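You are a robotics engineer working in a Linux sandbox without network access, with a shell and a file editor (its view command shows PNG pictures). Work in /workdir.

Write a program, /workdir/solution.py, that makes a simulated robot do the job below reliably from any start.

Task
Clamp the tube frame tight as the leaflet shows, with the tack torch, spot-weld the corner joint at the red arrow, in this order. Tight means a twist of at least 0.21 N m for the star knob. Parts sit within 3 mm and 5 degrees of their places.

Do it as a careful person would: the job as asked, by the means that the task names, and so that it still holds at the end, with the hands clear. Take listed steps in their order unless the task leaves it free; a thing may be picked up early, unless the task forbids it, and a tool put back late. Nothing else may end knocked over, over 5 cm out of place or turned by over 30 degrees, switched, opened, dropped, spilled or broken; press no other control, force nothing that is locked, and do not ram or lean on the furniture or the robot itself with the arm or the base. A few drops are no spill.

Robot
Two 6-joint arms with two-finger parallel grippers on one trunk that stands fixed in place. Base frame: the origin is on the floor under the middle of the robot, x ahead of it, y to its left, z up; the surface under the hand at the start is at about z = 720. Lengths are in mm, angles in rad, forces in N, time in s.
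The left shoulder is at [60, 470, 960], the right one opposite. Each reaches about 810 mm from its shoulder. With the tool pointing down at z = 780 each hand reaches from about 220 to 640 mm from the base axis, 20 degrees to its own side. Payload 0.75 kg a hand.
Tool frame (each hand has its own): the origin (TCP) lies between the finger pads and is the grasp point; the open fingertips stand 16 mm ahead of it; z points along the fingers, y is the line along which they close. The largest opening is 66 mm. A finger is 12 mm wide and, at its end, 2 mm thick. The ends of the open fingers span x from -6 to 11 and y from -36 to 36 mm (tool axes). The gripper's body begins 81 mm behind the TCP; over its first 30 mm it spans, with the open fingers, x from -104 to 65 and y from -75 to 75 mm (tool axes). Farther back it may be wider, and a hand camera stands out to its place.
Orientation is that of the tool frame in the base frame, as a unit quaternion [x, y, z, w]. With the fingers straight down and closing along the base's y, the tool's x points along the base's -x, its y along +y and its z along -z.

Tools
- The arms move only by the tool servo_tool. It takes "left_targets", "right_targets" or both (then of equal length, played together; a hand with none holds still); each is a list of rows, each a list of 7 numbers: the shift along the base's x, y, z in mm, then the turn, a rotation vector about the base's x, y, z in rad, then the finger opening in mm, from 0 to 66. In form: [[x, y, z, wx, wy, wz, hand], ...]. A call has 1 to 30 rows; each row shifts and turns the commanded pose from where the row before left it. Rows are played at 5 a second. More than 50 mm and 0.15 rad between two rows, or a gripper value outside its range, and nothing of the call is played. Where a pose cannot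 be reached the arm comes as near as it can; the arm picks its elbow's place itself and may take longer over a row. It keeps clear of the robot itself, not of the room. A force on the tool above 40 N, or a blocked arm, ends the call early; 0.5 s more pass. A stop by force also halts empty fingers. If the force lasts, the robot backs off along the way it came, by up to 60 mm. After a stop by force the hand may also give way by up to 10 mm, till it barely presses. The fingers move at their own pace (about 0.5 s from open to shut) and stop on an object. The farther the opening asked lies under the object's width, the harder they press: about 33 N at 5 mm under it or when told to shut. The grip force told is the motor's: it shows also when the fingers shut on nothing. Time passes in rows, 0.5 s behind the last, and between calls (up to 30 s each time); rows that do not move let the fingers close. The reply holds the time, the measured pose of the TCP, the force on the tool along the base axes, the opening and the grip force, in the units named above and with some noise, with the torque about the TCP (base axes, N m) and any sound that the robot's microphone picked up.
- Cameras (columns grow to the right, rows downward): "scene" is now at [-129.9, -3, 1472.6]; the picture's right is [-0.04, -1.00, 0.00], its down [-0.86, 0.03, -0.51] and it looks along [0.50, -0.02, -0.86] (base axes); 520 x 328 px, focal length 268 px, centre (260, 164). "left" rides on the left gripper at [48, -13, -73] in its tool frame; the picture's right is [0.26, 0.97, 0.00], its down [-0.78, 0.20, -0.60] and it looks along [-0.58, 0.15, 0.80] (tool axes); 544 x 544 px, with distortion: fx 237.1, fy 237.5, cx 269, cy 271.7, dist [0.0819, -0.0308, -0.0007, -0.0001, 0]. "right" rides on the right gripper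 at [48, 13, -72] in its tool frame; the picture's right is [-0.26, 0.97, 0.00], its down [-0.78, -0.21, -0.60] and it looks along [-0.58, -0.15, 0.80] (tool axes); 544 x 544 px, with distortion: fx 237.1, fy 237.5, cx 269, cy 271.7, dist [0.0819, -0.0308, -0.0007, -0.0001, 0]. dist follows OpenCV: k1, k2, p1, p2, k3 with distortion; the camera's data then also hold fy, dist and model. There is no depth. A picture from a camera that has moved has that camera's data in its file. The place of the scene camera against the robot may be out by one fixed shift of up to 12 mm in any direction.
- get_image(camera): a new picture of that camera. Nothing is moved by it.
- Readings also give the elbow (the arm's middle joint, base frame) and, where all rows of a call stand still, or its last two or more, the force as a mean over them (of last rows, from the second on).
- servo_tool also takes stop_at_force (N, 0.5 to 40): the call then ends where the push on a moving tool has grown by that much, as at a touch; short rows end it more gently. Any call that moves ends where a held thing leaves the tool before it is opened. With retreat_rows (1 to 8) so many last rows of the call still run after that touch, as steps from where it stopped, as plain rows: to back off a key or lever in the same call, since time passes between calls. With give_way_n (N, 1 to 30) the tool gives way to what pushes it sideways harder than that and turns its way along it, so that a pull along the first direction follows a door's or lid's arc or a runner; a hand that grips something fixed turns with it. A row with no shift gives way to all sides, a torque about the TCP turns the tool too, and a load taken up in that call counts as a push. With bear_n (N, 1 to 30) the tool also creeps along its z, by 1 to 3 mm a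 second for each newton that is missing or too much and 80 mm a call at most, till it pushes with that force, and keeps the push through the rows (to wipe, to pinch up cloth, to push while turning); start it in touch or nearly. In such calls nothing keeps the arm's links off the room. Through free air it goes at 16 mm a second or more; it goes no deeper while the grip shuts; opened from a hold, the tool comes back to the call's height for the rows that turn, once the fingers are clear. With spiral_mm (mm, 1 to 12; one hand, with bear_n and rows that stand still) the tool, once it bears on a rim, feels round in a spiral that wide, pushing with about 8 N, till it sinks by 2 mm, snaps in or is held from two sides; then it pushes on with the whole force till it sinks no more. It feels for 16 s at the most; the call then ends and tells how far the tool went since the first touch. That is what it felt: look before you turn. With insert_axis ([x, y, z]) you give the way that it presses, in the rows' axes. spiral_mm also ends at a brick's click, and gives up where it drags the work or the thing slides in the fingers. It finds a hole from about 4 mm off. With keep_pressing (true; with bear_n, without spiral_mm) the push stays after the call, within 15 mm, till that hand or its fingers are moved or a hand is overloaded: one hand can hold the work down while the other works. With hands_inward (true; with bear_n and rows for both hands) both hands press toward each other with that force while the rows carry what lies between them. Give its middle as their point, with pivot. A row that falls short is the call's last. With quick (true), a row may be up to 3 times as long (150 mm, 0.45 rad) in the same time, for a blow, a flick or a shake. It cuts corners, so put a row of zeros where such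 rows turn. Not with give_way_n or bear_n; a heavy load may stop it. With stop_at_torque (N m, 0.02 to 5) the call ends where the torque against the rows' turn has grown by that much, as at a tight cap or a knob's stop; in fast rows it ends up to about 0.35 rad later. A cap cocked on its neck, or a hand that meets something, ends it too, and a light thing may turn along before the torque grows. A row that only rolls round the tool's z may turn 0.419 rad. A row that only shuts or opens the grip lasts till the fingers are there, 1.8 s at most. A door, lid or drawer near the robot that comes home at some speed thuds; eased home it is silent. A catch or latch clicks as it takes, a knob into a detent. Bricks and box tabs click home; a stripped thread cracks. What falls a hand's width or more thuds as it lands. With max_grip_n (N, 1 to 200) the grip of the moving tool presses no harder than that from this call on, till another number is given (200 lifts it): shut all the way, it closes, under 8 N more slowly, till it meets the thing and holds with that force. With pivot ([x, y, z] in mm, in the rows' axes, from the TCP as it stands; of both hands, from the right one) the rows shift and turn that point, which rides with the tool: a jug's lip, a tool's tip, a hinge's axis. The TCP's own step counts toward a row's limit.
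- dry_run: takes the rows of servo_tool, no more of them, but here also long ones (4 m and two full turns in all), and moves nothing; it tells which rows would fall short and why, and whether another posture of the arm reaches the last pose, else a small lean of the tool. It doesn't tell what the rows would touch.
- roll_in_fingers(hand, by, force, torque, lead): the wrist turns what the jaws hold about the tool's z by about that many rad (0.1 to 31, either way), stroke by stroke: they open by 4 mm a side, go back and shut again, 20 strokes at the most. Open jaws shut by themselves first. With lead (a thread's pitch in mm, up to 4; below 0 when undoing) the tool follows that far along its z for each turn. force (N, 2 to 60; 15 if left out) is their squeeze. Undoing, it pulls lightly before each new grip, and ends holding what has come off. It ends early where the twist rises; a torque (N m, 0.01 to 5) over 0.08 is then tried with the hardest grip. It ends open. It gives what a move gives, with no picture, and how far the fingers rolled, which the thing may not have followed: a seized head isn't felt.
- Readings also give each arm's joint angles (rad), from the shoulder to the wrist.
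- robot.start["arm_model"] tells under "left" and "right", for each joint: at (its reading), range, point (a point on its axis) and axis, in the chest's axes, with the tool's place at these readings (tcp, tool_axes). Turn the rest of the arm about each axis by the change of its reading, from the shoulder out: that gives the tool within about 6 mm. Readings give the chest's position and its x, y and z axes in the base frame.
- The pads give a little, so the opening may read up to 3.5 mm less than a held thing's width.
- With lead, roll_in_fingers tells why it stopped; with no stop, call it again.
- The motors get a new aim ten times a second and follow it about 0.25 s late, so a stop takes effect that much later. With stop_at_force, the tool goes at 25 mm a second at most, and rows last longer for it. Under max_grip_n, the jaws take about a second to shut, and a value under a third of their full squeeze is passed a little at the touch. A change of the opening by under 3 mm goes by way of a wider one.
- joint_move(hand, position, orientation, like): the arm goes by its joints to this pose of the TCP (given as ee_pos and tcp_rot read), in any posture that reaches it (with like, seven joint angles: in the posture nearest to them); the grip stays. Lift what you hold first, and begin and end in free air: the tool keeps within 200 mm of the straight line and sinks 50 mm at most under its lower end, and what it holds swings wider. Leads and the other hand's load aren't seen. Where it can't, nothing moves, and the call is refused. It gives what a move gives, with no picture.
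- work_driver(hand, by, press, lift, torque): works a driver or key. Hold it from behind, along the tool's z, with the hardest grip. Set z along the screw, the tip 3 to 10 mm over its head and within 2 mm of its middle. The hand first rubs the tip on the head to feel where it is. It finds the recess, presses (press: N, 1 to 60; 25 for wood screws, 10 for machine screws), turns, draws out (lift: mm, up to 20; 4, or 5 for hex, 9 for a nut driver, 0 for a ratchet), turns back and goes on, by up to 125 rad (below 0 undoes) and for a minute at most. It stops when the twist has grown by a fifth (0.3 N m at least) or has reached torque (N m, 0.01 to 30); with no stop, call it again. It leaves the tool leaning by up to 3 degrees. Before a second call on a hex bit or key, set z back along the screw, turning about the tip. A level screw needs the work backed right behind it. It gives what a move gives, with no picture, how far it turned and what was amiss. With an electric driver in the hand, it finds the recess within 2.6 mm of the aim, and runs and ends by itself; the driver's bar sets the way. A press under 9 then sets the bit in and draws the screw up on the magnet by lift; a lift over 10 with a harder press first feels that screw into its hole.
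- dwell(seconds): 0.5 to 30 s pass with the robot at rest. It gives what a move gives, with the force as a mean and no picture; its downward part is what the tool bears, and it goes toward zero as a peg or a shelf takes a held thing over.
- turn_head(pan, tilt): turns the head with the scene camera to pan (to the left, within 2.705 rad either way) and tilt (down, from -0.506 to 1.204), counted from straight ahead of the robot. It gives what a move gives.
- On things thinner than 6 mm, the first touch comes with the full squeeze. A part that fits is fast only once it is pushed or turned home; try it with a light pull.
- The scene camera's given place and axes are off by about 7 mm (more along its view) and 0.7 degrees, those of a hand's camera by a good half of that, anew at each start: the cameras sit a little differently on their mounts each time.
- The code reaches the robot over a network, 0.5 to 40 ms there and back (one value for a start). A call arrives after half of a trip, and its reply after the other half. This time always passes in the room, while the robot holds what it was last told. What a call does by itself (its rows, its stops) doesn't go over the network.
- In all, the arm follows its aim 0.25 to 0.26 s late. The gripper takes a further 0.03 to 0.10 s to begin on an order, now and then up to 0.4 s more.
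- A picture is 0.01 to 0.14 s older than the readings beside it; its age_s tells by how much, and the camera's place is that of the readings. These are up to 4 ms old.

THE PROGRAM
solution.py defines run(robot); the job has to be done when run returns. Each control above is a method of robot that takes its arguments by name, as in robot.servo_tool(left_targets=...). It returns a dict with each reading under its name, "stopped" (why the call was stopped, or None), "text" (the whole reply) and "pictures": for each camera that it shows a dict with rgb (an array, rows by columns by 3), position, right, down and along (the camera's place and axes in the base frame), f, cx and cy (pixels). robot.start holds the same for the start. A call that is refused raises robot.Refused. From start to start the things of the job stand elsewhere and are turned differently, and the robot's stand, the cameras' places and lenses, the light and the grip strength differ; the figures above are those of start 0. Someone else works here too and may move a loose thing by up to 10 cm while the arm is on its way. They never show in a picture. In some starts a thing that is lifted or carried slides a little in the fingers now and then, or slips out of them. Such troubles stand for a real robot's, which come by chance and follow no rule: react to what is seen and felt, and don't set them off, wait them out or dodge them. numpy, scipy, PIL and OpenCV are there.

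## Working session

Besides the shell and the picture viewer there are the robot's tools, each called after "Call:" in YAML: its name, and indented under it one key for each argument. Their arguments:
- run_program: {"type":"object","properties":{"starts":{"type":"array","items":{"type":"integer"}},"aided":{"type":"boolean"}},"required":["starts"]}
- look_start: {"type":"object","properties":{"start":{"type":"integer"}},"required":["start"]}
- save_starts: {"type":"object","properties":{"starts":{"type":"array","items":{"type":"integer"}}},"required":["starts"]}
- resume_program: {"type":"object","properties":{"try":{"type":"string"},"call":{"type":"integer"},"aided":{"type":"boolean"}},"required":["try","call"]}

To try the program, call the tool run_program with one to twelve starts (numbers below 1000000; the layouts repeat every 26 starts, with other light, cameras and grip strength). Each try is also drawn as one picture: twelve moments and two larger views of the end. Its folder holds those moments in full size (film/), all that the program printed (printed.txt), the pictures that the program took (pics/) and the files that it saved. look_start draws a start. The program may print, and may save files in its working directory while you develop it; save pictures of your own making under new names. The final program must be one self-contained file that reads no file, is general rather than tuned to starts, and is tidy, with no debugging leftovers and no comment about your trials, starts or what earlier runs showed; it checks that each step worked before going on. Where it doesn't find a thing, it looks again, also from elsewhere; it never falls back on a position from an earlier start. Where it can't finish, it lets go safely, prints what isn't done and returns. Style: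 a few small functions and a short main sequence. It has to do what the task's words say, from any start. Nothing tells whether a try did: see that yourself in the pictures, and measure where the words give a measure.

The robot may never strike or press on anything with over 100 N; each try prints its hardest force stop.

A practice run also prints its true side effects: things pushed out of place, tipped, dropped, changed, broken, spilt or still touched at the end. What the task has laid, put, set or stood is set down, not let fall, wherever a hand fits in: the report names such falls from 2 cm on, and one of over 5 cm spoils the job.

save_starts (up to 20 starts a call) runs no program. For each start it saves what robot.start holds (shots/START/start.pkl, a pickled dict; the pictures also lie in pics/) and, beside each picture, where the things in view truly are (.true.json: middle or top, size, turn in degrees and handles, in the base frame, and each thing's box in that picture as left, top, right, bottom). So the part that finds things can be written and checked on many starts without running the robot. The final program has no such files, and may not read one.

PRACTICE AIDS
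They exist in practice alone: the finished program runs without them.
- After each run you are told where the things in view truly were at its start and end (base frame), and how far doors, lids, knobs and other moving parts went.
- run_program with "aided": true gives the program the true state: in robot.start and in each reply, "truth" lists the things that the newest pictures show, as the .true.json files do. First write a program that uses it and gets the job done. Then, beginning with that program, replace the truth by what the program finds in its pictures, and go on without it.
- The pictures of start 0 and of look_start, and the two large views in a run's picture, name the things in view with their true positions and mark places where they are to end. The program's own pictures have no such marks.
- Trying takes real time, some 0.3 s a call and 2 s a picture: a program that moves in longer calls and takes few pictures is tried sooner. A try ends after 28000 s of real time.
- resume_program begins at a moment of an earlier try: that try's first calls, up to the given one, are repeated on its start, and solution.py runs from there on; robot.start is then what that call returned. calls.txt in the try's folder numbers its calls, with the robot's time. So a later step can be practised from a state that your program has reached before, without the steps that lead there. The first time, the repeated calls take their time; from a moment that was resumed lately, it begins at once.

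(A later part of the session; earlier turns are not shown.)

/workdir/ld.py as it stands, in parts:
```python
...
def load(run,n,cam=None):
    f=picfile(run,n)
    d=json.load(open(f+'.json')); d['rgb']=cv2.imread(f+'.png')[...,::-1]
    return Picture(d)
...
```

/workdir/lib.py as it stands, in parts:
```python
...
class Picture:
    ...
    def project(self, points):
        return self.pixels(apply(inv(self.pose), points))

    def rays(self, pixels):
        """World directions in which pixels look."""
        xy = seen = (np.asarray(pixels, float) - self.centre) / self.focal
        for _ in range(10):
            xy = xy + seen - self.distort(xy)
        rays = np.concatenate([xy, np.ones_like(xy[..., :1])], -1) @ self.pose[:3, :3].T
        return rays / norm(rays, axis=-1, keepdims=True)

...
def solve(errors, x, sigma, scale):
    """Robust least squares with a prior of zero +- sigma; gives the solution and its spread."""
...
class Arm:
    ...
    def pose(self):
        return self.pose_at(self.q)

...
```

```bash
cd /workdir; cat src/f_cell.py
```

```text
# ---------------------------------------------------------------- the work cell

SCENE_ERROR = np.array([10, 10, 10, 0.012, 0.012, 0.012])
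UNCALIBRATED = np.array([15, 15, 15, 0.06, 0.06, 0.06])
CALIBRATED = np.array([1.5, 1.5, 1.5, 0.005, 0.005, 0.005])
JIG_VIEWS = ((-170, 0, 200, 0, 0), (-110, 70, 110, -25, -10), (-110, -70, 110, 25, -10), (-60, 0, 80, 0, 20),
             (-40, -50, 90, 70, 15), (0, 0, 120, 130, 25), (20, 0, 90, 160, 25), (-130, 0, 75, 0, 0),
             (-40, 50, 90, -70, 15), (0, 0, 120, -130, 25))
SPOTS = list(np.array([(-90, -340), (-90, -500), (80, -310), (100, -520), (220, -400), (200, -220), (-165, -170),
                       (-165, 0), (0, -110), (0, 90), (180, -50), (-110, 270), (100, 270), (-110, 450), (100, 450)]))


class Cell:
    """The bench as the robot knows it."""

    def __init__(self, robot):
        self.robot, self.parts = robot, []
        self.arms = self.left, self.right = [Arm(robot, side) for side in ("left", "right")]
        self.fixed, self.joint, self.base = [], None, np.eye(4)

    def covers(self, without=None):
        """What can hide other things from a camera."""
        return STUDS + [box for part in self.parts if part is not without for box in part.boxes]

    def obstacles(self, without=None):
        return self.fixed + self.covers(without)

    def other(self, arm):
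        return self.right if arm is self.left else self.left

    def supports(self):
        return JIG + [part.box for part in self.parts if part.placed]

    def scene_picture(self):
        pic = Picture(self.robot.get_image(camera="scene")["pictures"]["scene"])
        pic.pose = self.base @ pic.read
        return pic

    def find_station(self):
        """Finds the jig, its arrow and the torch with the head's camera."""
        for arm in self.arms:
            arm.jump(arm.rest_pose())
            arm.parked = True
        self.base = shift(z=TABLE - BENCH_HEIGHT)
        for pan, tilt in ((None, None), (0, 1.0), (-0.3, 0.9), (0.3, 0.9)):
            if pan is not None:
                self.robot.turn_head(pan=pan, tilt=tilt)
            pic = self.scene_picture()
            if match_blocks(pic, SCENE_ERROR) and track_jig(pic, SCENE_ERROR, reaches=(3, 2, 1.5)) is not None:
                self.joint, torch = find_joint(pic), find_torch(pic)
                if self.joint is not None and torch:
                    break
        else:
            raise Failed("the jig with its arrow and the torch are not to be seen")
        self.base, self.parts = pic.pose @ inv(pic.read), [torch]
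        for arm in self.arms:
            arm.base = arm.fitted_base = arm.rough_base = self.base
        self.fixed = GROUND + SURROUNDINGS + carried(torch.pose, STAND) + carried(self.base, TRUNK)

    def calibrate(self, arm):
        self.make_room(arm)
        for view in JIG_VIEWS:
            self.travel(arm, arm.view_of((0, 0), *view))
            pic = arm.picture()
            if arm.views or match_blocks(pic, UNCALIBRATED):
                spread = track_jig(pic, UNCALIBRATED)
                log("calib", arm.side, getattr(pic, "info", None), (pic.pose - arm.pose @ arm.mount)[:3, 3])  #DBG
                if spread is not None:
                    arm.calibrate(pic, spread)
        log("calibrated", arm.offsets * 1000, untwist(inv(arm.read_mount) @ arm.mount) * [1, 1, 1, 1000, 1000, 1000])  #DBG
        if len(arm.views) < 6:
            raise Failed(f"the {arm.side} camera does not see the jig well enough")

    def look(self, arm):
        """A picture from the hand. Where it shows the jig, it corrects the arm's pose."""
        base, arm.base = arm.base, arm.fitted_base
        pic = arm.picture()
        if track_jig(pic, CALIBRATED, self.covers(), (6, 3, 1.5)) is None:
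            pic.pose = base @ inv(arm.base) @ pic.pose
        arm.base = pic.pose @ inv(arm.pose @ arm.mount) @ arm.base
        arm.place_load()
        self.robot.note(kind="look", side=arm.side, cam=pic.pose, tool=arm.pose, width=arm.width, mount=arm.mount, parts=[(p.kind, p.pose) for p in self.parts], load=self.parts.index(arm.load) if arm.load in self.parts else None, info=getattr(pic, "info", None))  #DBG
        return pic

    def route(self, arm, goal, width):
        """Rows of joint values that lead to a pose over whatever is in the way, no higher than needed."""
        boxes, points = self.obstacles(arm.load) + carried(self.other(arm).pose, HAND_BOXES), hand_points(width)[::2]
        if arm.load:
            points = np.r_[points, apply(arm.hold, arm.load.points)]
        start, ways = arm.pose_at(arm.target), []
        wanted = min(18, *(clearance(apply(pose, points), boxes) - 2 for pose in (start, goal)))
        for height in np.arange(min(start[2, 3], goal[2, 3], 290), 300, 15):
            joints = arm.way_over(start, goal, height)
            ways.append((min(clearance(apply(arm.pose_at(q), points), boxes) for q in joints), joints))
            if ways[-1][0] >= wanted:
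                return joints
        log("tight travel", max(way[0] for way in ways), wanted)  #DBG
        return max(ways, key=lambda way: way[0] // 2)[1]

    def travel(self, arm, goal, grip=None):
        """Moves to a pose; where the arm is stopped, it rises and sets out anew."""
        arm.grip = arm.grip if grip is None else grip
        for _ in range(3):
            if not arm.aim_known:
                arm.go(shift(z=40) @ arm.pose)
                arm.jump(arm.pose)
            if arm.play(self.route(arm, goal, max(arm.width, arm.grip))):
                return
        raise Failed(f"the {arm.side} arm is blocked")

    def park(self, arm):
        if not arm.parked:
            arm.base = arm.fitted_base
            self.travel(arm, arm.rest_pose(), OPEN)
            arm.parked = True

    def make_room(self, arm):
        self.park(self.other(arm))

    def survey(self):
        """Finds the parts that lie on the table or got lost anew."""
        for arm in self.arms:
            self.park(arm)
        lost = [part.pose[:2, 3] for part in self.parts if part.lost and part.kind == "star knob"]
        self.parts = [part for part in self.parts if not part.lost and (not part.on_table or part.kind == "star knob")]
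        found = find_bars(self.scene_picture(), self.parts, self.supports())
        for part in sorted(found, key=lambda part: -part.score):
            if self.missing(part.kind):
                self.parts.append(part)
        log("survey", [(p.kind[:3], *map(round, p.pose[:3, 3]), round(yaw_of(p.pose) / DEG), round(float(p.score), 1)) for p in found])  #DBG
        if self.right.views:
            self.seek_knobs(lost + sorted(SPOTS, key=lambda spot: min([norm(spot - at) for at in lost] or [0])))

    def view(self, spot):
        """A hand's picture of a spot on the bench."""
        arm = self.right if spot[1] < 100 else self.left
        self.make_room(arm)
        poses = [arm.view_of(spot, ahead, 0, 135, 0, 0) for ahead in range(-45, -300, -40)]
        self.travel(arm, next(pose for pose in [*poses, arm.rest_pose()] if self.free(arm, pose)), OPEN)
        return self.look(arm)

    def free(self, arm, pose):
        return arm.spare_reach(pose) >= 0 and clearance(apply(pose, hand_points(OPEN)), self.obstacles()) > 8

    def seek_knobs(self, spots):
        """Looks at the spots in turn till both knobs are known, and more closely at what may be one."""
        doubtful = []
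        while spots and self.missing("star knob"):
            spot = spots.pop(0)
            for knob in find_knobs(self.view(spot), (*spot, TABLE + 20), 220, self.supports()):
                at = knob.pose[:2, 3]
                log("knob?", spot, at, knob.score, self.robot.truth(knob))  #DBG
                if any(norm(at - part.pose[:2, 3]) < 28 for part in self.parts if part.kind == "star knob"):
                    continue
                if knob.score > 14 and self.missing("star knob"):
                    self.parts.append(knob)
                elif all(norm(at - other) > 28 for other in doubtful):
                    doubtful.append(at)
                    spots.insert(0, at)

    def missing(self, kind):
        return COUNTS[kind] - sum(part.kind == kind for part in self.parts)

    def views(self, arm, stop, count):
        """Pictures of what lies at a stop, from above it; two are taken from both sides."""
        axis, pics = (stop.tool @ arm.mount)[:3, 2], []
        for aside in (0,) if count == 1 else (-35, 35, -70, 70, 0):
            for back in (-60 * axis + [0, 0, 45], -30 * axis + [0, 0, 60], [0, 0, 80], [0, 0, 30] + stop.away):
                pose = shift(*back) @ stop.tool @ shift(y=aside)
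                if len(pics) < count and self.free(arm, pose):
                    self.travel(arm, pose, OPEN)
                    pics.append(self.look(arm))
                    break
        if not pics:
            self.travel(arm, shift(*stop.away) @ stop.tool, stop.opening)
        return pics or [self.look(arm)]

    def refind(self, pics, part, along, aside):
        """Measures a lying part that may be so many mm off. Gives how it was moved."""
        before, uneven = part.pose, 4.0 if len(pics) > 1 else 0.01
        reach = max(along, aside) * pics[0].focal[0] / norm(part.pose[:3, 3] - pics[0].pose[:3, 3])
        sigma = np.array([along, aside, uneven, 1e-5, uneven / part.half[0], aside / 100])
        ends = "all" if part.on_table else "clear"
        score = fit_box(pics, part, sigma, (reach, reach / 2.5, 2), self.covers(part), ends)
        log("refind", part.kind, round(float(score), 2), getattr(part, "info", None), untwist(inv(before) @ part.pose) * [1, 1, 1, 57, 57, 57], self.robot.truth(part))  #DBG
        if score < 0.5:
            part.pose, part.lost = before, True
            raise Again(f"the {part.kind} is not where it was")
        return part.pose @ inv(before)

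    def watch(self, arm):
        """Measures how the held part sits in the fingers. At first it may sit askew, later it may slide."""
        pic, part, fresh = self.look(arm), arm.load, arm.first_hold is None
        before = arm.pose @ (arm.hold if fresh else arm.first_hold)
        usual = [1, 1, 0.3, 0.002, 0.01, 0.01] if fresh else [1, 0.03, 0.7, 0.001, 0.03, 0.0007]
        for sigma, reaches in ((usual, (7, 3, 1.5)), ([3, 0.3, 3, 0.002, 0.15, 0.003], (30, 14, 6, 3, 1.5))):
            part.pose = before
            score = fit_box([pic], part, np.array(sigma), reaches, self.covers(part), "clear")
            log("watch", round(float(score), 2), getattr(part, "info", None), untwist(inv(before) @ part.pose) * [1, 1, 1, 57, 57, 57], self.robot.truth(part))  #DBG
            if score >= 0.5:
                arm.hold = inv(arm.pose) @ part.pose
                arm.first_hold = arm.hold if fresh or sigma is not usual else arm.first_hold
                break
        arm.place_load()

    def take(self, leg, part):
        """Picks a part up, after checking from close by that it still lies there."""
        arm, stop = leg.arm, leg.take
        self.make_room(arm)
        tool = self.refind(self.views(arm, stop, 1 if part.on_table else 2), part, 10, 10) @ stop.tool
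        self.travel(arm, shift(*stop.away) @ tool, stop.opening)
        tool = self.refind([self.look(arm)], part, 1.2, 4) @ tool
        arm.settle(shift(*0.8 * stop.away) @ tool, (4, 1.5, 4))
        if not arm.settle(tool, (3, 1.5, 2)):
            arm.go(shift(*stop.away) @ tool)
            raise Again(f"the fingers did not get down to the {part.kind}")
        lying = inv(arm.pose) @ part.pose
        arm.set_grip(0, 1)
        log("gripped", arm.width, untwist(inv(tool) @ arm.pose)[:3], arm.reply[arm.side + "_gripper_force"])  #DBG
        if abs(arm.width - 2 * part.half[1] + 2) > 4.5:
            part.lost = True
            arm.set_grip(stop.opening, 1)
            arm.go(shift(*stop.away) @ tool)
            raise Again(f"the fingers missed the {part.kind}")
        arm.load, arm.hold, arm.first_hold = part, inv(leg.grasp), None
        arm.hold[[0, 2], 3] = lying[[0, 2], 3]
        arm.go(shift(*stop.away) @ tool, pace=8)
        self.watch(arm)

    def steer(self, arm, pose, tolerance):
        """Lowers the held part to a pose, again and again till its ends are within the tolerances along its axes."""
        for attempt in range(8):
            arm.go(shift(z=7) @ pose @ inv(arm.hold), pose @ inv(arm.hold))
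            if not attempt:
                self.watch(arm)
            error = arm.load.off(pose)
            log("steer", error.ravel())  #DBG
            if (abs(error) < np.array(tolerance) * (1 + attempt / 8)).all():
                return

    def release(self, arm, stop):
        arm.relax()
        part, arm.load = arm.load, None
        arm.set_grip(stop.opening, 1)
        arm.go(shift(*stop.away) @ arm.pose, pace=8)
        return part

    def set_down(self, leg):
        """Lays the held part on a rest."""
        arm, pose = leg.arm, leg.leave.tool @ inv(leg.grasp)
        self.travel(arm, shift(*leg.leave.away) @ pose @ inv(arm.hold))
        self.steer(arm, shift(z=10) @ pose, (3, 2, 5))
        arm.go(shift(z=-4) @ pose @ inv(arm.hold), pace=4, free=False)
        self.release(arm, leg.leave).pose = pose

    def choose(self, kind, goal):
        """A loose part of this kind, its next carry, and whether that ends at the goal."""
        for arm in self.arms:
            arm.base = arm.fitted_base
        loose, plans = [part for part in self.parts if not part.placed], []
        for part in sorted(loose, key=lambda part: norm(part.pose[:2, 3] - goal[:2, 3]) - 20 * part.pose[2, 3]):
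            if part.kind == kind and not any(plan[1].cost < 20 for plan in plans):
                rests = rests_for(part, self.supports(), STUDS + [other.box for other in loose if other is not part])
                plan = plan_leg(self.arms, part, goal, rests, self.obstacles(part))
                plans += [(part, *plan)] if plan else []
        if not plans:
            raise Again(f"no {kind} is within reach")
        return min(plans, key=lambda plan: plan[1].cost)

    def bring(self, kind, goal, fit):
        """Sees to it that a part of this kind is at the goal, where `fit` puts it in. Gives the part."""
        for part in self.parts:
            if part.placed and norm(part.pose[:3, 3] - goal[:3, 3]) < 12:
                return part
        for _ in range(4):
            part, leg, last = self.choose(kind, goal)
            log("LEG", kind, goal[:2, 3], "from", part.pose[:3, 3].round(), leg.arm.side, "s", (leg.grasp @ FINGERTIP)[0, 3].round(), "lean", (np.arcsin(leg.grasp[0, 2]) / DEG).round(), "cost", np.array([leg.cost, leg.take.cost, leg.leave.cost]), last or (leg.leave.tool @ inv(leg.grasp))[:3, 3])  #DBG
            self.take(leg, part)
            if last:
                fit(self, leg)
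                part.pose, part.placed = goal, True
                return part
            self.set_down(leg)
        raise Again(f"the {kind} does not get to its place")

    def persist(self, step, *details):
        """Does a step. After a trouble it looks over the bench and begins the step anew."""
        for attempt in range(10):
            try:
                if attempt:
                    self.survey()
                return step(self, *details)
            except Again as trouble:
                print(f"Looking again: {trouble}.")
                log("AGAIN", trouble)  #DBG
        raise Failed("too many troubles")
```

```bash
cd /workdir; cat src/g_fit.py src/h_knob.py; cat build.py dbg.py
```

```text
# ---------------------------------------------------------------- fitting the tubes

def tipped(seat, part, end, along, height, slope):
    """The part's pose with one end that far along and above its seat, and the other end `slope` mm higher."""
    corner = shift(end * part.half[0], 0, -part.half[2])
    return seat @ shift(end * along, 0, height) @ corner @ ry(end * slope / (2 * part.half[0])) @ inv(corner)


def lower(cell, arm, seat, rim, tolerance, tries):
    """Aligns the held part just above what stands `rim` mm over its seat and lowers it past that.
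    Where it lands on top, it is lifted and tried again, later also a little aside. Gives whether it got past."""
    for attempt in range(tries):
        aim = seat @ shift(*circle(7)[3 * attempt % 7] * max(attempt - 3, 0) / 6)
        cell.steer(arm, shift(z=rim + 5) @ aim, tolerance)
        arm.go(shift(z=rim - 9) @ aim @ inv(arm.hold), pace=3, free=False)
        log("lowered", arm.load.off(seat).ravel())  #DBG
        if arm.load.off(seat)[:, 2].mean() < rim - 3.5:
            return True
    return False


def press_home(arm, seat):
    """Pushes the held part lightly till it is down."""
    for push in (2, 5, 8):
        arm.push = push
        arm.go(seat @ inv(arm.hold), pace=3, free=False)
        log("press", arm.load.off(seat).ravel())  #DBG
        if arm.load.off(seat)[:, 2].mean() < 1.2:
            break
    arm.push = 0


def insert_tube(cell, leg):
    """Dips one end between the neighbours, slides it up to one of them, and lowers the other end."""
    arm, seat = leg.arm, leg.leave.tool @ inv(leg.grasp)
    tube = arm.load
    rim = BLOCK_TOP if tube.kind == "long tube" else 20.0
    end = max((-1, 1), key=lambda end: min(arm.spare_reach(tipped(seat, tube, end, 0, rim, 10) @ leg.grasp), 25))
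    for _ in range(4):
        cell.travel(arm, shift(z=rim + 20) @ seat @ shift(x=18) @ inv(arm.hold))
        cell.watch(arm)
        cell.steer(arm, tipped(seat, tube, end, -5, rim + 8, 10), (2.5, 1.5, 4.0))
        steps = ((-5, rim - 8, 10), (3, rim - 8, 10), (2, rim - 9, 0), (0, -1, 0))
        arm.go(*(tipped(seat, tube, end, *step) @ inv(arm.hold) for step in steps), pace=3, free=False)
        press_home(arm, seat)
        cell.watch(arm)
        log("in?", tube.off(seat).ravel())  #DBG
        if (tube.off(seat)[:, 2] < 5).all():
            break
    check_seat(cell, leg, seat)


def check_seat(cell, leg, seat):
    """Lets go of the part, and looks whether it is in its seat."""
    part = cell.release(leg.arm, leg.leave)
    pics, guess = cell.views(leg.arm, leg.leave, 2), part.pose
    sigma = np.array([0.01, 1.5, 3, 1e-5, 3 / part.half[0], 1.5 / part.half[0]])
    for part.pose, reaches in ((seat, (6, 3, 1.5)), (guess, (16, 7, 3, 1.5))):
        score = fit_box(pics, part, sigma, reaches, cell.covers(part), "none")
        log("check", round(float(score), 2), getattr(part, "info", None), part.off(seat).ravel(), cell.robot.truth(part))  #DBG
        if score > 0.55:
            break
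    part.lost = score < 0.4
    if part.lost or abs(part.off(seat)[:, 1]).max() > 2.2 or part.off(seat)[:, 2].max() > 3:
        raise Again(f"the {part.kind} is not in its seat")


def insert_bar(cell, leg):
    """Lowers the bar's holes over both studs."""
    arm, seat = leg.arm, leg.leave.tool @ inv(leg.grasp)
    rim = STUD_TOP - 20
    cell.travel(arm, shift(z=rim + 15) @ seat @ inv(arm.hold))
    cell.watch(arm)
    for _ in range(3):
        lower(cell, arm, seat, rim, (1.2, 1.2, 3), 12)
        cell.watch(arm)
        if (arm.load.off(seat)[:, 2] < rim - 2).all():
            break
    else:
        raise Failed("the bar does not go over the studs")
    press_home(arm, seat)
    check_seat(cell, leg, seat)


# ---------------------------------------------------------------- the knobs

KNOB_STARTED, KNOB_HOME, KNOB_WIDTH, PITCH = 47.0, 40.0, 30.7, 1.25
SNUG, TIGHT, WRIST_FRICTION = 0.12, 0.35, 0.08


def swing(arm, seat, grasp, start, end, hop=0.0):
    """Turns the hand about the stud; with open fingers it hops, so as to come down on its place."""
    shares = np.linspace(0, 1, int(abs(end - start) / 0.13) + 2)[1:]
    poses = [shift(z=hop) @ seat @ rz(start + u * (end - start)) @ grasp for u in shares]
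    poses += [seat @ rz(end) @ grasp] if hop else []
    return arm.play([arm.joints_for(pose) for pose in poses], free=hop > 0)


def start_knob(cell, leg):
    """Sets the knob on its stud and gives it a first turn. A light pull tells whether the thread has taken."""
    arm, seat = leg.arm, leg.leave.tool @ inv(leg.grasp)
    cell.travel(arm, shift(z=20) @ seat @ rz(STROKE / 2) @ inv(arm.hold))
    for attempt in range(16):
        aim = seat @ shift(*circle(7)[3 * attempt % 7] * np.clip(attempt - 1, 0, 9) / 4)
        cell.steer(arm, shift(z=8) @ aim @ rz(STROKE / 2), (1, 1, 3))
        arm.go(shift(z=-2) @ aim @ rz(STROKE / 2) @ inv(arm.hold), pace=3, free=False)
        log("set on", untwist(inv(seat) @ arm.load.pose)[:3], cell.robot.truth(arm.load))  #DBG
        swing(arm, shift(z=-2) @ aim, inv(arm.hold), STROKE / 2, -STROKE / 2)
        down = arm.pose
        arm.go(shift(z=10) @ down, pace=4, free=False)
        log("pulled", (arm.pose - down)[:3, 3], cell.robot.truth(arm.load))  #DBG
        if arm.pose[2, 3] - down[2, 3] < 4.5:
            cell.release(arm, leg.leave)
            return
        swing(arm, shift(z=10) @ aim, inv(arm.hold), -STROKE / 2, STROKE / 2)
    raise Failed("the knob does not take on its stud")


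def best_turn(cell, knob, haste):
    """The arm, grasp and stop for turning a knob on its stud, and half of their stroke.
    In haste a wide stroke counts, otherwise an upright hand, which holds best."""
    ways = []
    for arm, (_, grasp), half in itertools.product(cell.arms, grasps(knob), np.array([30, 45, 60, 75]) * DEG):
        arm.base = arm.fitted_base
        sweep = np.linspace(-half, half, 5)
        stop = best_stop(arm, knob, grasp, equal_poses(knob, knob.pose), knob.pose, cell.obstacles(knob), sweep)
        cost = 8 * grasp[0, 2] ** 2 + 3 / half if haste else 25 * grasp[0, 2] ** 2 + half
        ways += [(cost + stop.cost, arm, grasp, stop, half)] if stop else []
    if not ways:
        raise Failed("the knob is out of reach")
    return min(ways, key=lambda way: way[0])[1:]


def regrip(arm, seat, grasp, start, end):
    """Opens, turns the hand back and takes the knob anew. Gives whether it is in the fingers."""
    arm.set_grip(46, 1)
    for _ in range(4):
        if not swing(arm, seat, grasp, start, end, hop=6):
            break
        start, off = end, apply(inv(seat @ rz(end)), (arm.pose @ inv(grasp))[:3, 3])
        if (abs(off) < (2.5, 3, 2.5)).all():
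            arm.set_grip(0, 1)
            log("regrip", arm.width, off)  #DBG
            return abs(arm.width - KNOB_WIDTH) < 2.5
    return False


def turn_knob(cell, knob, twist):
    """Turns a knob down in steps till the wrist feels this twist against it."""
    arm, grasp, stop, half = best_turn(cell, knob, twist < TIGHT)
    seat, step = stop.tool @ inv(grasp), (15 if twist < TIGHT else 5) * DEG
    log("TURN", arm.side, "lean", np.arcsin(grasp[0, 2]) / DEG, "half", half / DEG)  #DBG
    cell.make_room(arm)
    cell.refind(cell.views(arm, stop, 1), knob, 3, 3)
    knob.pose = seat
    cell.travel(arm, shift(*stop.away) @ stop.tool, 46)
    cell.look(arm)
    arm.settle(shift(z=12) @ seat @ rz(half) @ grasp, (2, 2, 4))
    angle, gripped_at, felt = half, None, 0
    for _ in range(int(16 * np.pi / step)):
        if gripped_at is None or angle < -half + step / 2:
            start, angle = angle, half if angle < -half + 2.5 * step else angle
            if not regrip(arm, seat, grasp, start, angle):
                break
            gripped_at = (arm.pose @ inv(grasp))[:2, 3]
        start, angle = angle, -half if seat[2, 3] > KNOB_HOME + 0.9 and twist < TIGHT else angle - step
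        if not swing(arm, seat, grasp, start, angle):
            break
        seat[2, 3] = max(seat[2, 3] - PITCH * (start - angle) / (2 * np.pi), KNOB_HOME)
        felt, drift = (-arm.twist - WRIST_FRICTION) / abs(grasp[2, 2]), norm((arm.pose @ inv(grasp))[:2, 3] - gripped_at)
        log("   twist", round(felt, 2), arm.width, round(drift, 1), cell.robot.yaw(knob))  #DBG
        if felt > twist:
            break
        if drift > 4.5 or arm.width < KNOB_WIDTH - 1.6:
            gripped_at = None
    arm.set_grip(46, 1)
    arm.go(shift(*stop.away) @ arm.pose, pace=8)
    if felt <= twist:
        raise Again("the knob is not tight yet")
    return felt


def clamp(cell, seat):
    """Sees to it that a knob sits on this stud and is tight."""
    knob = cell.bring("star knob", seat, start_knob)
    turn_knob(cell, knob, SNUG)
    print(f"The knob is tight at {turn_knob(cell, knob, TIGHT):.2f} N m.")
import sys,glob,re
final='--final' in sys.argv
extra=[a for a in sys.argv[1:] if not a.startswith('--')]
src=''.join(open(f).read() for f in sorted(glob.glob('/workdir/src/*.py')))
if final: src=''.join(l for l in src.splitlines(True) if '#DBG' not in l)
open('/workdir/lib.py','w').write(src)
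for e in extra: src+='\n\n'+open(e).read()
compile(src,'solution.py','exec')
open('/workdir/solution.py','w').write(src)
print(len(src.splitlines()),'lines')
import pickle, time, traceback, os, json
import numpy as np
class Logged:
    """dev wrapper: logs calls and replies without pixels"""
    def __init__(s, robot):
        s._r=robot; s.log=[]; s.start=robot.start; s.Refused=robot.Refused; s.n=0; s.extra=[]; s.t=robot.start.get('t',0); s.tr=robot.start.get('truth'); s.J=None; s.g=None
    def __getattr__(s,name):
        f=getattr(s._r,name)
        def call(**kw):
            rep=f(**kw); s.n+=1; s.t=rep.get('t',s.t)
            s.tr=rep.get('truth') or s.tr
            s.log.append((s.n,name,kw,{k:v for k,v in rep.items() if k!='pictures'}))
            for l in rep['text'].split('\n'):
                if any(w in l for w in ('sound','heard','click','thud','crack')): s.g['log']('SOUND',l)
            return rep
        return call
    def stamp(s): return f'[{s.n} {s.t:.0f}s]'
    def note(s,**kw): s.extra.append((s.n,kw))
    def things(s):
        t=s.tr
        if not t: return []
        if isinstance(t,dict): t=t.get('things') or sum((v if isinstance(v,list) else v.get('things',[]) for v in t.values()),[])
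        return t
    def truth(s,part):
        if not s.tr: return ''
        b=s.g['CELL'].base; o=np.linalg.inv(b)[:3,3]
        J=np.array([round((o[0]-15)/50)*50+15,round((o[1]-40)/50)*50+40,732])
        c=[t for t in s.things() if t['name']==part.kind]
        if not c: return 'T?'
        t=min(c,key=lambda t:np.linalg.norm(np.array(t['centre'])-J-part.pose[:3,3]))
        yaw=np.degrees(np.arctan2(part.pose[1,0],part.pose[0,0]))
        return f"T-err {part.pose[:3,3]-(np.array(t['centre'])-J)} yaw {(yaw-t['yaw']+90)%180-90:.1f} tilt {t.get('tilt')}/{np.degrees(np.arccos(min(part.pose[2,2],1))):.1f}"
    def checkpoint(s,cell):
        r=cell.robot
        cell.robot=None
        for a in cell.arms: a.robot=None
        st=dict(cell={k:v for k,v in cell.__dict__.items() if k not in('arms','left','right','parts')},
                parts=[dict(p.__dict__) for p in cell.parts],
                arms=[{k:(v if k!='load' else (cell.parts.index(v) if v in cell.parts else None)) for k,v in a.__dict__.items() if k!='reply'} for a in cell.arms])
        cell.robot=r
        for a in cell.arms: a.robot=r
        pickle.dump(st,open(f'state_{s.n}.pkl','wb')); s.g['log']('CHECKPOINT',s.n,'t',s.t); s.dump()
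    def dump(s): pickle.dump((s.log,s.extra),open('log.pkl','wb'))
def restore(g,robot,f):
    st=pickle.load(open(f,'rb'))
    cell=g['Cell'].__new__(g['Cell']); cell.__dict__.update(st['cell']); cell.robot=robot; cell.parts=[]
    for d in st['parts']:
        p=g['Part'](d['kind'],d['pose']); p.__dict__.update(d); cell.parts.append(p)
    cell.arms=[]
    for d in st['arms']:
        a=g['Arm'].__new__(g['Arm']); a.__dict__.update(d); a.robot=robot; a.load=None if d['load'] is None else cell.parts[d['load']]; a.reply=robot.start; cell.arms.append(a)
    cell.left,cell.right=cell.arms
    return cell
def run(robot,g):
    robot=Logged(robot); robot.g=g; g['LOG']=open('dbg.txt','w'); t0=time.time()
    try:
        if robot.start.get('t',0)>0 and 'RESUME' in g:
            g['CELL']=cell=restore(g,robot,g['RESUME']); g['resumed'](cell)
        else:
            g['CELL']=cell=g['Cell'](robot); g['job'](cell)
    except BaseException:
        traceback.print_exc(file=g['LOG']); print(traceback.format_exc()[-400:])
    finally:
        robot.dump(); print('real',round(time.time()-t0),'s'); g['LOG'].close()
def _yaw(s,part):
    t=s.log[-1][3].get('truth')
    if not t: return ''
    b=s.g['CELL'].base; o=np.linalg.inv(b)[:3,3]
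    J=np.array([round((o[0]-15)/50)*50+15,round((o[1]-40)/50)*50+40,732])
    c=[x for x in t if x['name']==part.kind and np.linalg.norm(np.array(x['centre'])-J-part.pose[:3,3])<30]
    return [(x['yaw'],x['centre'][2]-732) for x in c]
Logged.yaw=_yaw
```

```bash
cd /workdir; cat exp/r9.py; echo ------; cat exp/r10.py; echo -----; cat exp/r11.py; echo ----; cat show.py ld.py lg.sh tmp/ed.py; echo; cat tmp/t5.py; cat tmp/t9.py
```

```text
RESUME='/workdir/runs/024_start0/state_831.pkl'
SIZES["tack torch"]=(130,32,36)
def tt(cell):
    return [(t['yaw'],t['tilt'],np.array(t['handles'][0])-[465,-60,732]) for t in cell.robot.log[-1][3].get('truth',[]) if t['name']=='tack torch']
def extra(r): return [l for l in r['text'].split('\n') if not l.startswith(('left','right','chest','head','t:','stops'))]
def resumed(cell):
    L,R=cell.arms
    home=flat(60,-420,91); grasp=shift(0,0,-13)@DOWN@inv(FINGERTIP)
    cell.travel(R,shift(z=45)@home@grasp,50)
    R.settle(home@grasp,(2,1.5,2)); R.set_grip(0,1); log('grip',R.width,tt(cell))
    torch=Part("tack torch",home); torch.points=np.r_[torch.points,[(-156,0,-61),(-130,0,-20),(105,0,0)]]
    R.load,R.hold=torch,inv(R.pose)@home; cell.torch=[]
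    R.go(shift(z=45)@home@grasp,pace=6)
    goal=flat(83.3,-150,90.5)
    cell.travel(R,shift(z=20)@goal@inv(R.hold)); cell.look(R)
    spot=np.array([185,70]); head=np.arctan2(*(spot-L.root[:2])[::-1])
    press=flat(*spot,44,head)@ry(-50*DEG)@DOWN@shift(z=-16)
    cell.travel(L,shift(z=20)@press,0); L.settle(shift(z=8)@press,(1.5,1.5,1.5))
    for k in range(10):
        R.go(shift(z=7)@goal@inv(R.hold),goal@inv(R.hold)); e=torch.pose[:3,3]-goal[:3,3]; log('steer',e,tt(cell))
        if k==0: cell.look(R)
        elif (abs(e)<[1.2,1.2,0.8]).all(): break
    R.relax(); log('relaxed',torch.pose[:3,3],tt(cell))
    down=shift(z=-7)@press
    L.play([L.joints_for(p) for p in line(L.pose_at(L.target),down,5)+[down]*7+line(down,shift(z=15)@press,8)]); log(extra(L.reply))
    R.note(L.reply); log('right now',torch.pose[:3,3],tt(cell))
    R.go(shift(z=40)@R.pose)
    cell.travel(L,L.view_of((-80,-150),-100,0,60,0,30),OPEN); cell.look(L); cell.park(L)
    cell.travel(R,shift(z=45)@home@inv(R.hold)); cell.look(R)
    for k in range(4):
        R.go(shift(z=30)@home@inv(R.hold),shift(z=22)@home@inv(R.hold)); log('over stand',torch.pose[:3,3],tt(cell))
    R.go(shift(z=-3)@home@inv(R.hold),pace=4,free=False); log('down',torch.pose[:3,3],tt(cell)); R.relax(); R.load=None; R.set_grip(50,1); R.go(shift(z=50)@R.pose); log('left',tt(cell)); cell.torch=TORCH; cell.park(R)
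------
RESUME='/workdir/runs/024_start0/state_831.pkl'
def tt(cell,J=(465,-60,732)):
    return [(t['yaw'],t['tilt'],np.array(t['handles'][0])-J) for t in cell.robot.log[-1][3].get('truth',[]) if t['name']=='tack torch']
def extra(r): return [l for l in r['text'].split('\n') if not l.startswith(('left','right','chest','head','t:','stops'))]
TORCH_GRASP = shift(-15, 0, -9) @ DOWN @ inv(FINGERTIP)
TRIGGER = shift(-22, 0, -27)
POKE = rz(-50 * DEG) @ rx(68 * DEG) @ rz(170 * DEG) @ shift(-2, 0, -11)
def mouth(nozzle): return apply(nozzle,(-23,0,0))
def resumed(cell):
    L,R=cell.arms
    pic=cell.scene_picture(); torch=find_torch(pic); cell.joint=find_joint(pic); log(torch.pose[:3,3],cell.joint); cell.joint=np.array([-80,-150,20.])
    cell.parts.append(torch); R.base=R.fitted_base
    stop=Stop(0,torch.pose@TORCH_GRASP,np.array([0,0,45.]),50)
    cell.take(Leg(R,TORCH_GRASP,stop,None,0),torch); log(tt(cell))
    def pose_for(psi): return flat(*cell.joint+[0,0,35.5],psi*DEG)@ry(-np.pi/2)@inv(NOZZLE)
    for psi in range(30,130,10):
        T=pose_for(psi); P=T@TRIGGER@POKE
        log(psi,round(R.spare_reach(shift(z=25)@T@TORCH_GRASP)),round(L.spare_reach(P,2.7)),L.joints_for(P),R.joints_for(T@TORCH_GRASP))
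    T=pose_for(55)
    cell.travel(R,shift(z=25)@T@inv(R.hold)); cell.watch(R); log(torch.pose[:3,3],tt(cell))
    R.go(shift(z=7)@T@inv(R.hold),T@inv(R.hold)); log(torch.pose[:3,3],T[:3,3],tt(cell))
    P=T@TRIGGER@shift(z=-8)@POKE
    cell.travel(L,P@shift(z=-90),0); log('left',untwist(inv(P)@L.pose),L.q,extra(L.reply)); cell.look(L)
    L.settle(P@shift(z=-40),(2,2,2)); log('left',untwist(inv(P)@L.pose),extra(L.reply))
    off=np.zeros(3)
    for k in range(8):
        pic=cell.look(L); R.note(cell.robot.dwell(seconds=0.5))
        nozzle=Part('nozzle',shift(*off)@torch.pose@NOZZLE); s=fit_box([pic],nozzle,np.array([5,3,5,1e-5,.02,.02]),(12,5,2,1.5))
        off=mouth(nozzle.pose)-mouth(torch.pose@NOZZLE); err=mouth(nozzle.pose)-mouth(T@NOZZLE)
        log('nozzle',round(s,2),getattr(pic,'info',None),'off',off,'err',err,torch.pose[:3,3],tt(cell))
        if (abs(err)<[2.5,2.5,1]).all(): break
        goal=shift(*-off)@T@inv(R.hold); R.go(shift(z=7)@goal,goal); R.relax()
    cell.robot.checkpoint(cell)
    T=shift(*off)@torch.pose
    def at(z): return T@TRIGGER@shift(z=z)@POKE
    L.settle(at(-8),(2,1.5,2)); log('under',untwist(inv(at(-8))@L.pose),extra(L.reply)); cell.look(L)
    for z in (-4,-2,0,2,4,6,8,11):
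        L.go(at(z),pace=3,free=False); R.note(L.reply); log('press',z,apply(inv(T@TRIGGER),(L.pose@inv(POKE))[:3,3]),'mouth',off+mouth(torch.pose@NOZZLE),extra(L.reply),tt(cell))
        if 'click' in L.reply['text']: break
    cell.look(L)
    L.go(at(-10)); log(extra(L.reply)); L.go(at(-10)@shift(z=-40)); R.note(L.reply); log('mouth',off+mouth(torch.pose@NOZZLE)); R.go(shift(z=25)@R.pose); cell.look(L)
-----
RESUME='/workdir/runs/024_start0/state_831.pkl'
def tt(cell,J=(465,-60,732)):
    return [(t['yaw'],t['tilt'],np.array(t['handles'][0])-J) for t in cell.robot.log[-1][3].get('truth',[]) if t['name']=='tack torch']
def extra(r): return [l for l in r['text'].split('\n') if not l.startswith(('left','right','chest','head','t:','stops'))]
def resumed(cell):
    L,R=cell.arms
    torch=Part('tack torch',flat(60,-420,91)); cell.parts.append(torch); R.base=R.fitted_base
    for ro in (0,180):
        P=torch.pose@shift(-19,0,-4.5)@rx(-90*DEG)@rz(ro*DEG)@shift(z=-6)
        log(ro,R.spare_reach(P,2.7),R.joints_for(P),R.spare_reach(P@shift(z=-70),2.7),clearance(apply(P,hand_points(66)),cell.obstacles()))
    P=torch.pose@shift(-19,0,-4.5)@rx(-90*DEG)@shift(z=-6)
    if R.spare_reach(P,2.7)<0: P=P@rz(np.pi)
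    cell.travel(R,P@shift(z=-80),66); pic=cell.look(R)
    R.settle(P@shift(z=-40),(2,2,2)); pic2=cell.look(R)
    before=torch.pose; s=fit_box([pic,pic2],torch,np.array([5,5,5,1e-5,1e-5,1e-5]),(20,8,3,1.5)); log(s,torch.pose[:3,3]); P=torch.pose@inv(before)@P
    R.settle(P,(1.5,1,2),6); log(untwist(inv(P)@R.pose)); cell.look(R)
    for w in (52,48,47,46,45,44,43,42,41,40,39,38,37,36,34,0):
        R.set_grip(w,5); log(w,R.width,R.reply['right_gripper_force'],extra(R.reply),untwist(inv(P)@R.pose)[:3],tt(cell))
        if w in (46,40,0): cell.look(R)
    R.set_grip(66,3); log(extra(R.reply))
    for f in (2,4,6,9,12,16,22):
        R.set_grip(0,8,max_grip_n=f); log('force',f,R.width,R.reply['right_gripper_force'],extra(R.reply))
    R.set_grip(66,3,max_grip_n=200); R.go(P@shift(z=-80)); cell.park(R)
----
"""show.py run n1 n2 ... : hand pictures with the model (as it was before the fit) drawn in"""
import sys; sys.path.insert(0,'/workdir')
from ld import *
def looks(run):
    log,ex=pickle.load(open(run+'/log.pkl','rb')); return log,{n:e for n,e in ex if e['kind']=='look'}
def hidden(pic,e):
    for side in (-1, 1):
        points = apply(inv(e['mount']), finger(side, e['width']+.7))
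        for near in (points[:len(points) // 2], points[len(points) // 3:]):
            cv2.fillConvexPoly(pic.hidden, cv2.convexHull(pic.pixels(near[near[:, 2] > 5]).round().astype(np.int32)), 1.0)
    pic.hidden = cv2.dilate(pic.hidden, np.ones((3, 3)))
def getpic(run,n,L):
    p=load(run,n)
    if n in L: p.pose=L[n]['cam']; hidden(p,L[n])
    return p
def draw(p,parts,k=1.,mask=True,gamma=.8):
    im=(255*(cv2.resize(p.rgb,None,fx=k,fy=k,interpolation=cv2.INTER_CUBIC).clip(0,255)/255)**gamma).astype(np.uint8)
    for kind,pose in parts:
        pt=Part(kind,pose); a,b,c=pt.half
        if kind=='star knob': e=np.array([(r*np.cos(t),r*np.sin(t),c) for t in np.arange(0,6.28,.2) for r in (4,16)])
        else: e=box_edges(pt,apply(inv(pose),p.pose[:3,3]))[0][:,0]
        X=apply(inv(p.pose)@pose,e); X=X[X[:,2]>10]
        for u,v in (p.pixels(X)+.5)*k-.5:
            if 0<=u<im.shape[1]-1 and 0<=v<im.shape[0]-1: im[int(round(v)),int(round(u))]=(255,0,255) if kind!='clamp bar' else (0,255,0)
    if mask:
        cs,_=cv2.findContours(cv2.resize(p.hidden,None,fx=k,fy=k,interpolation=0).astype(np.uint8),cv2.RETR_LIST,cv2.CHAIN_APPROX_NONE); cv2.drawContours(im,cs,-1,(0,120,0),1)
    return im[::-1,::-1].copy()
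if __name__=='__main__':
    a=sys.argv[1:]; k=1.;cols=3
    if a[0].startswith('-'): k,cols=map(float,a.pop(0)[1:].split(',')); cols=int(cols)
    run=glob.glob(f'/workdir/runs/{int(a[0]):03d}_start{a[0].split(":")[1]}' if ':' in a[0] and 0 else (f'/workdir/runs/{int(a[0].split(":")[0]):03d}_start'+(a[0].split(':')[1] if ':' in a[0] else '*')))[0]
    log,L=looks(run); ims=[]
    for n in map(int,a[1:]):
        p=getpic(run,n,L); im=draw(p,L[n]['parts'] if n in L else [],k)
        if p.rgb.shape[0]!=p.rgb.shape[1]: im=im[::-1,::-1].copy()
        cv2.putText(im,str(n),(4,16),0,.6,(255,255,0),2); ims.append(im)
    save('a.png',tile(ims,cols))
import sys,json,pickle,glob,os; sys.path.insert(0,'/workdir')
from lib import *
np.set_printoptions(precision=2,suppress=True,linewidth=200)
_c={}
def picfile(run,n):
    if run not in _c:
        log,_=pickle.load(open(run+'/log.pkl','rb'))
        fs=sorted((f for f in glob.glob(run+'/pics/*.png') if not os.path.basename(f).startswith('000')),key=lambda f:int(os.path.basename(f).split('_')[0]))
        ns=[l[0] for l in log if l[1]=='get_image']
        _c[run]=dict(zip(ns,fs[len(fs)-len(ns):]))
    return _c[run][n][:-4]
def load(run,n,cam=None):
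    f=picfile(run,n)
    d=json.load(open(f+'.json')); d['rgb']=cv2.imread(f+'.png')[...,::-1]
    return Picture(d)
def save(f,im): cv2.imwrite('/workdir/tmp/'+f,np.ascontiguousarray(np.clip(im,0,255).astype(np.uint8)[...,::-1]))
def ortho(pic,pose,x0,x1,y0,y1,res,gamma=1.0,step=10):
    """image of the plane z=0 of pose; x to the right, y up; grid"""
    X,Y=np.meshgrid(np.arange(x0,x1,res),np.arange(y1,y0,-res))
    uv=pic.project(apply(pose,np.stack([X,Y,0*X],-1).reshape(-1,3))).reshape(*X.shape,2).astype(np.float32)
    im=cv2.remap(pic.rgb,uv,None,cv2.INTER_CUBIC); im=(255*(np.clip(im,0,255)/255)**gamma).astype(np.uint8)
    ov=im.copy()
    for x in range(int(np.ceil(x0/step))*step,int(x1),step):
        u=int(round((x-x0)/res)); cv2.line(ov,(u,0),(u,im.shape[0]),(0,255,0) if x%50 else (255,0,255),1)
    for y in range(int(np.ceil(y0/step))*step,int(y1),step):
        v=int(round((y1-y)/res)); cv2.line(ov,(0,v),(im.shape[1],v),(0,255,0) if y%50 else (255,0,255),1)
    im=cv2.addWeighted(im,.75,ov,.25,0)
    for x in range(int(np.ceil(x0/50))*50,int(x1),50): cv2.putText(im,str(x),(int((x-x0)/res),12),0,.4,(255,255,0),1)
    for y in range(int(np.ceil(y0/50))*50,int(y1),50): cv2.putText(im,str(y),(0,int((y1-y)/res)),0,.4,(255,255,0),1)
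    return im
def tile(ims,cols):
    H=max(i.shape[0] for i in ims);W=max(i.shape[1] for i in ims); rows=(len(ims)+cols-1)//cols
    M=np.zeros((rows*H,cols*W,3),np.uint8)
    for k,i in enumerate(ims): M[k//cols*H:k//cols*H+i.shape[0],k%cols*W:k%cols*W+i.shape[1]]=np.clip(i,0,255)
    return M
#!/bin/bash
# lg.sh RUN pattern [width]
cat /workdir/runs/$1*/dbg.txt | sed 's/array//g; s/np.float64//g; s/ \+/ /g; s/\[ /[/g; s/ \]/]/g' | grep -E "$2" | cut -c1-${3:-150}
def sub(f,a,b,cnt=1):
    f='/workdir/src/'+f; s=open(f).read(); assert a in s,(f,a); open(f,'w').write(s.replace(a,b,cnt))
def between(f,a,b,new):
    """replace from the start of a up to (not including) b; b None = to the end"""
    f='/workdir/src/'+f; s=open(f).read(); i=s.index(a); j=len(s) if b is None else s.index(b,i+1); open(f,'w').write(s[:i]+new+s[j:])

import sys; sys.path.insert(0,'/workdir')
from show import *
import dbg, lib
st=pickle.load(open('/workdir/shots/0/start.pkl','rb'))
class R: start=st
cell=dbg.restore(vars(lib),R,'/workdir/runs/024_start0/state_831.pkl')
L,Rr=cell.arms
b0=[a.fitted_base for a in cell.arms]
NOZ=shift(-156,0,-59)@ry(35*DEG)
def poke(side,alpha,beta,roll): return shift(-22,0,-25)@rz(-side*alpha*DEG)@rx(side*(90-beta)*DEG)@rz(roll*DEG)@shift(z=-16)
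grasp=shift(-15,0,-10)@DOWN@inv(FINGERTIP)
p=load('/workdir/runs/025_start0',27)
ims=[]
cell.torch=[]
for side,psi in ((1,60),(1,100),(-1,125)):
  for ro in (0,90,180,270):
    T=flat(-80,-150,32.5,psi*DEG)@inv(NOZ); P=T@poke(side,50,22,ro)@shift(z=-45)
    p.pose=P@L.mount; p.hidden[:]=0; hidden(p,dict(mount=L.mount,width=0))
    im=np.zeros((544,544,3),np.uint8); im[p.hidden>0]=60
    def dots(X,c):
        X=apply(inv(p.pose),X); X=X[X[:,2]>10]
        for u,v in p.pixels(X): cv2.circle(im,(int(u),int(v)),1,c,-1)
    dots(BLOCK_EDGES[:,0],(0,90,255))
    for q in cell.parts: dots(apply(q.pose,q.points[q.points[:,2]>0]),(120,120,120))
    dots(apply(T,box_points(np.array([65,16,18]),5)),(0,255,255)); dots(apply(T@shift(-23,0,-23),box_points(np.array([13,6,4]),3)),(255,0,0))
    dots(apply(T@NOZ@shift(z=23),box_points(np.array([7,7,23]),3)),(255,150,0)); dots(apply(T@grasp,hand_points(32)),(0,150,0))
    qs=[]
    for J in [(515,-110),(515,-60),(465,-60),(415,40)]:
        L.base=shift(465-J[0],-60-J[1])@b0[0]; qs.append(L.joints_for(P@shift(z=45))[3:].round(1))
    print(side,psi,ro,*qs,round(clearance(apply(P@shift(z=45),hand_points(0)),cell.obstacles())),round(clearance(apply(P@shift(z=-50),hand_points(0)),cell.obstacles())))
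    cv2.putText(im,str((side,psi,ro)),(4,16),0,.6,(255,255,0),2); ims.append(cv2.resize(im,(400,400),interpolation=cv2.INTER_AREA))
save('a.png',tile(ims,4))
import sys; sys.path.insert(0,'/workdir')
from show import *
import dbg,lib
st=pickle.load(open('/workdir/shots/0/start.pkl','rb'))
class R: start=st
cell=dbg.restore(vars(lib),R,'/workdir/runs/024_start0/state_831.pkl')
run='/workdir/runs/025_start0'; log,L=looks(run)
p6=getpic(run,6,L); p10=getpic(run,10,L); p35=getpic(run,35,L)
s=load('/workdir/runs/027_start0',1); s.pose=cell.base@s.read
def c(p,u,v,w=60,k=5): return cv2.warpAffine(p.rgb**.7*255**.3,np.array([[k,0,-(u-w)*k+(k-1)/2],[0,k,-(v-w)*k+(k-1)/2]],float),(2*w*k,2*w*k),flags=cv2.INTER_CUBIC)
save('a.png',tile([c(p6,310,490),c(s,335,50),c(p10,295,320)],3))
pickle.dump((p6,s,p10),open('tmp/pp.pkl','wb'))
```

View /workdir/start0/pics/000_scene.png

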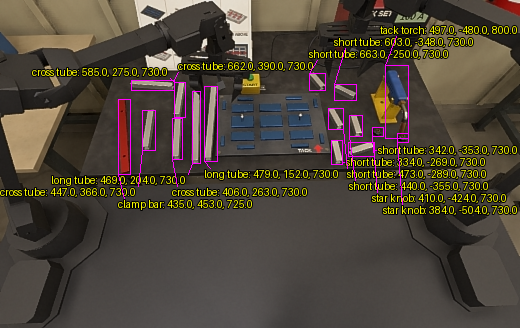

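```bash
cd /workdir; ls runs/027_start0 runs/027_start0/film runs/028_start0 runs/028_start0/film; ./lg.sh 028 . 260 | head -50; python3 - <<'E'
import sys; sys.path.insert(0,'/workdir')
from show import *
p6,s,p10=pickle.load(open('tmp/pp.pkl','rb'))
def tri(obs):
    A=np.zeros((3,3));b=np.zeros(3)
    for p,uv in obs:
        d=p.rays(np.array(uv,float)); M=np.eye(3)-np.outer(d,d); A+=M; b+=M@p.pose[:3,3]
    X=np.linalg.solve(A,b); return X,[p.project(X)-uv for p,uv in obs]
print(tri([(p6,(308,520)),(s,(331,40))]))
E
```

```text
runs/027_start0:
calls.txt
dbg.txt
film
film.png
log.pkl
pics
printed.txt
solution.py
state_24.pkl

runs/027_start0/film:
00_1403s.png
01_1403s.png
02_1403s.png
03_1409s.png
04_1409s.png
05_1409s.png
06_1409s.png
07_1409s.png
08_1409s.png
09_1452s.png
10_1452s.png
11_1452s.png

runs/028_start0:
calls.txt
dbg.txt
film
film.png
log.pkl
pics
printed.txt
solution.py

runs/028_start0/film:
00_1403s.png
01_1403s.png
02_1403s.png
03_1478s.png
04_1478s.png
05_1478s.png
06_1478s.png
07_1478s.png
08_1478s.png
09_1489s.png
10_1489s.png
11_1489s.png
[0 1409s] 0 47.64860386449421 [-0.45 1.11 1.29 1.23 1.87 2.21] 3.9143203753829847 3.5729880705654367
[0 1409s] 180 47.64860386449421 [-0.45 1.11 1.29 1.23 1.87 -0.93] 3.9143203753829847 1.9019607843137258
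[8 1422s] 0.44444444444444436 [61.77 -419.56 90.64]
[12 1427s] [0.75 0.52 -0.1 0. 0. -0.]
[14 1429s] 52 52.1 0.0 [] [0.32 0.17 0.12] [(180.0, 0, ([60., -420., 91.]))]
[15 1430s] 48 48.1 0.0 [] [0.42 -0.23 0.21] [(180.0, 0, ([60., -420., 91.]))]
[16 1432s] 47 47.0 0.1 [] [0.42 -0.53 0.21] [(180.0, 0, ([60., -420., 91.]))]
[17 1433s] 46 46.2 0.0 [] [0.52 -0.93 0.22] [(180.0, 0, ([60., -420., 91.]))]
[19 1435s] 45 45.4 1.0 [] [0.32 -1. 0.69] [(180.0, 0, ([60., -420., 91.]))]
[20 1436s] 44 44.7 1.2 [] [0.42 -1.2 0.69] [(-180.0, 0, ([60., -420., 91.]))]
[21 1439s] SOUND heard: click
[21 1439s] 43 43.0 2.4 ['heard: click'] [0.62 -2.2 0.79] [(-180.0, 1, ([60., -421., 91.]))]
[22 1440s] cut short right stopped in row 2 (right hand): the held thing left the tool; the commanded pose is now the measured one t: 1439.6
[22 1440s] 42 43.0 2.2 ['stopped in row 2 (right hand): the held thing left the tool; the commanded pose is now the measured one'] [0.02 -2.2 1.08] [(-180.0, 1, ([59., -421., 91.]))]
[23 1442s] cut short right stopped in row 5 (right hand): the held thing left the tool; the commanded pose is now the measured one t: 1441.6
[23 1442s] 41 44.1 1.7 ['stopped in row 5 (right hand): the held thing left the tool; the commanded pose is now the measured one'] [-0.08 -2.5 1.58] [(-180.0, 1, ([59., -421., 92.]))]
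[24 1444s] SOUND heard: click, click
[24 1444s] cut short right stopped in row 5 (right hand): the held thing left the tool; the commanded pose is now the measured one t: 1444.0
[24 1444s] 40 40.7 3.7 ['heard: click, click', 'stopped in row 5 (right hand): the held thing left the tool; the commanded pose is now the measured one'] [-0.28 -2.8 2.08] [(-180.0, 0, ([59., -421., 91.]))]
[26 1446s] 39 39.7 6.3 [] [-0.11 -3.06 2.17] [(-180.0, 0, ([59., -421., 91.]))]
[27 1447s] 38 39.7 8.9 [] [-0.01 -3.16 2.17] [(-180.0, 0, ([59., -421., 91.]))]
[28 1449s] 37 39.5 15.6 [] [0.09 -3.16 2.17] [(-180.0, 0, ([59., -421., 91.]))]
[29 1450s] 36 39.5 19.4 [] [0.09 -3.16 2.28] [(180.0, 0, ([59., -421., 91.]))]
[30 1452s] 34 39.3 32.5 [] [0.09 -3.16 2.28] [(180.0, 0, ([59., -421., 91.]))]
[31 1453s] 0 39.3 32.4 [] [0.09 -3.16 2.28] [(180.0, 0, ([59., -421., 91.]))]
[33 1454s] []
[34 1462s] force 2 48.3 1.2 []
[35 1464s] SOUND heard: click
[35 1464s] force 4 41.2 5.0 ['heard: click']
[36 1466s] force 6 41.2 5.0 []
[37 1468s] force 9 39.9 6.7 []
[38 1470s] force 12 39.7 9.5 []
[39 1472s] force 16 39.5 16.0 []
[40 1474s] force 22 39.5 19.6 []
(array([ 345.71, -256.02,   71.04]), [array([ 0., -0.]), array([ 0., -0.])])
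```

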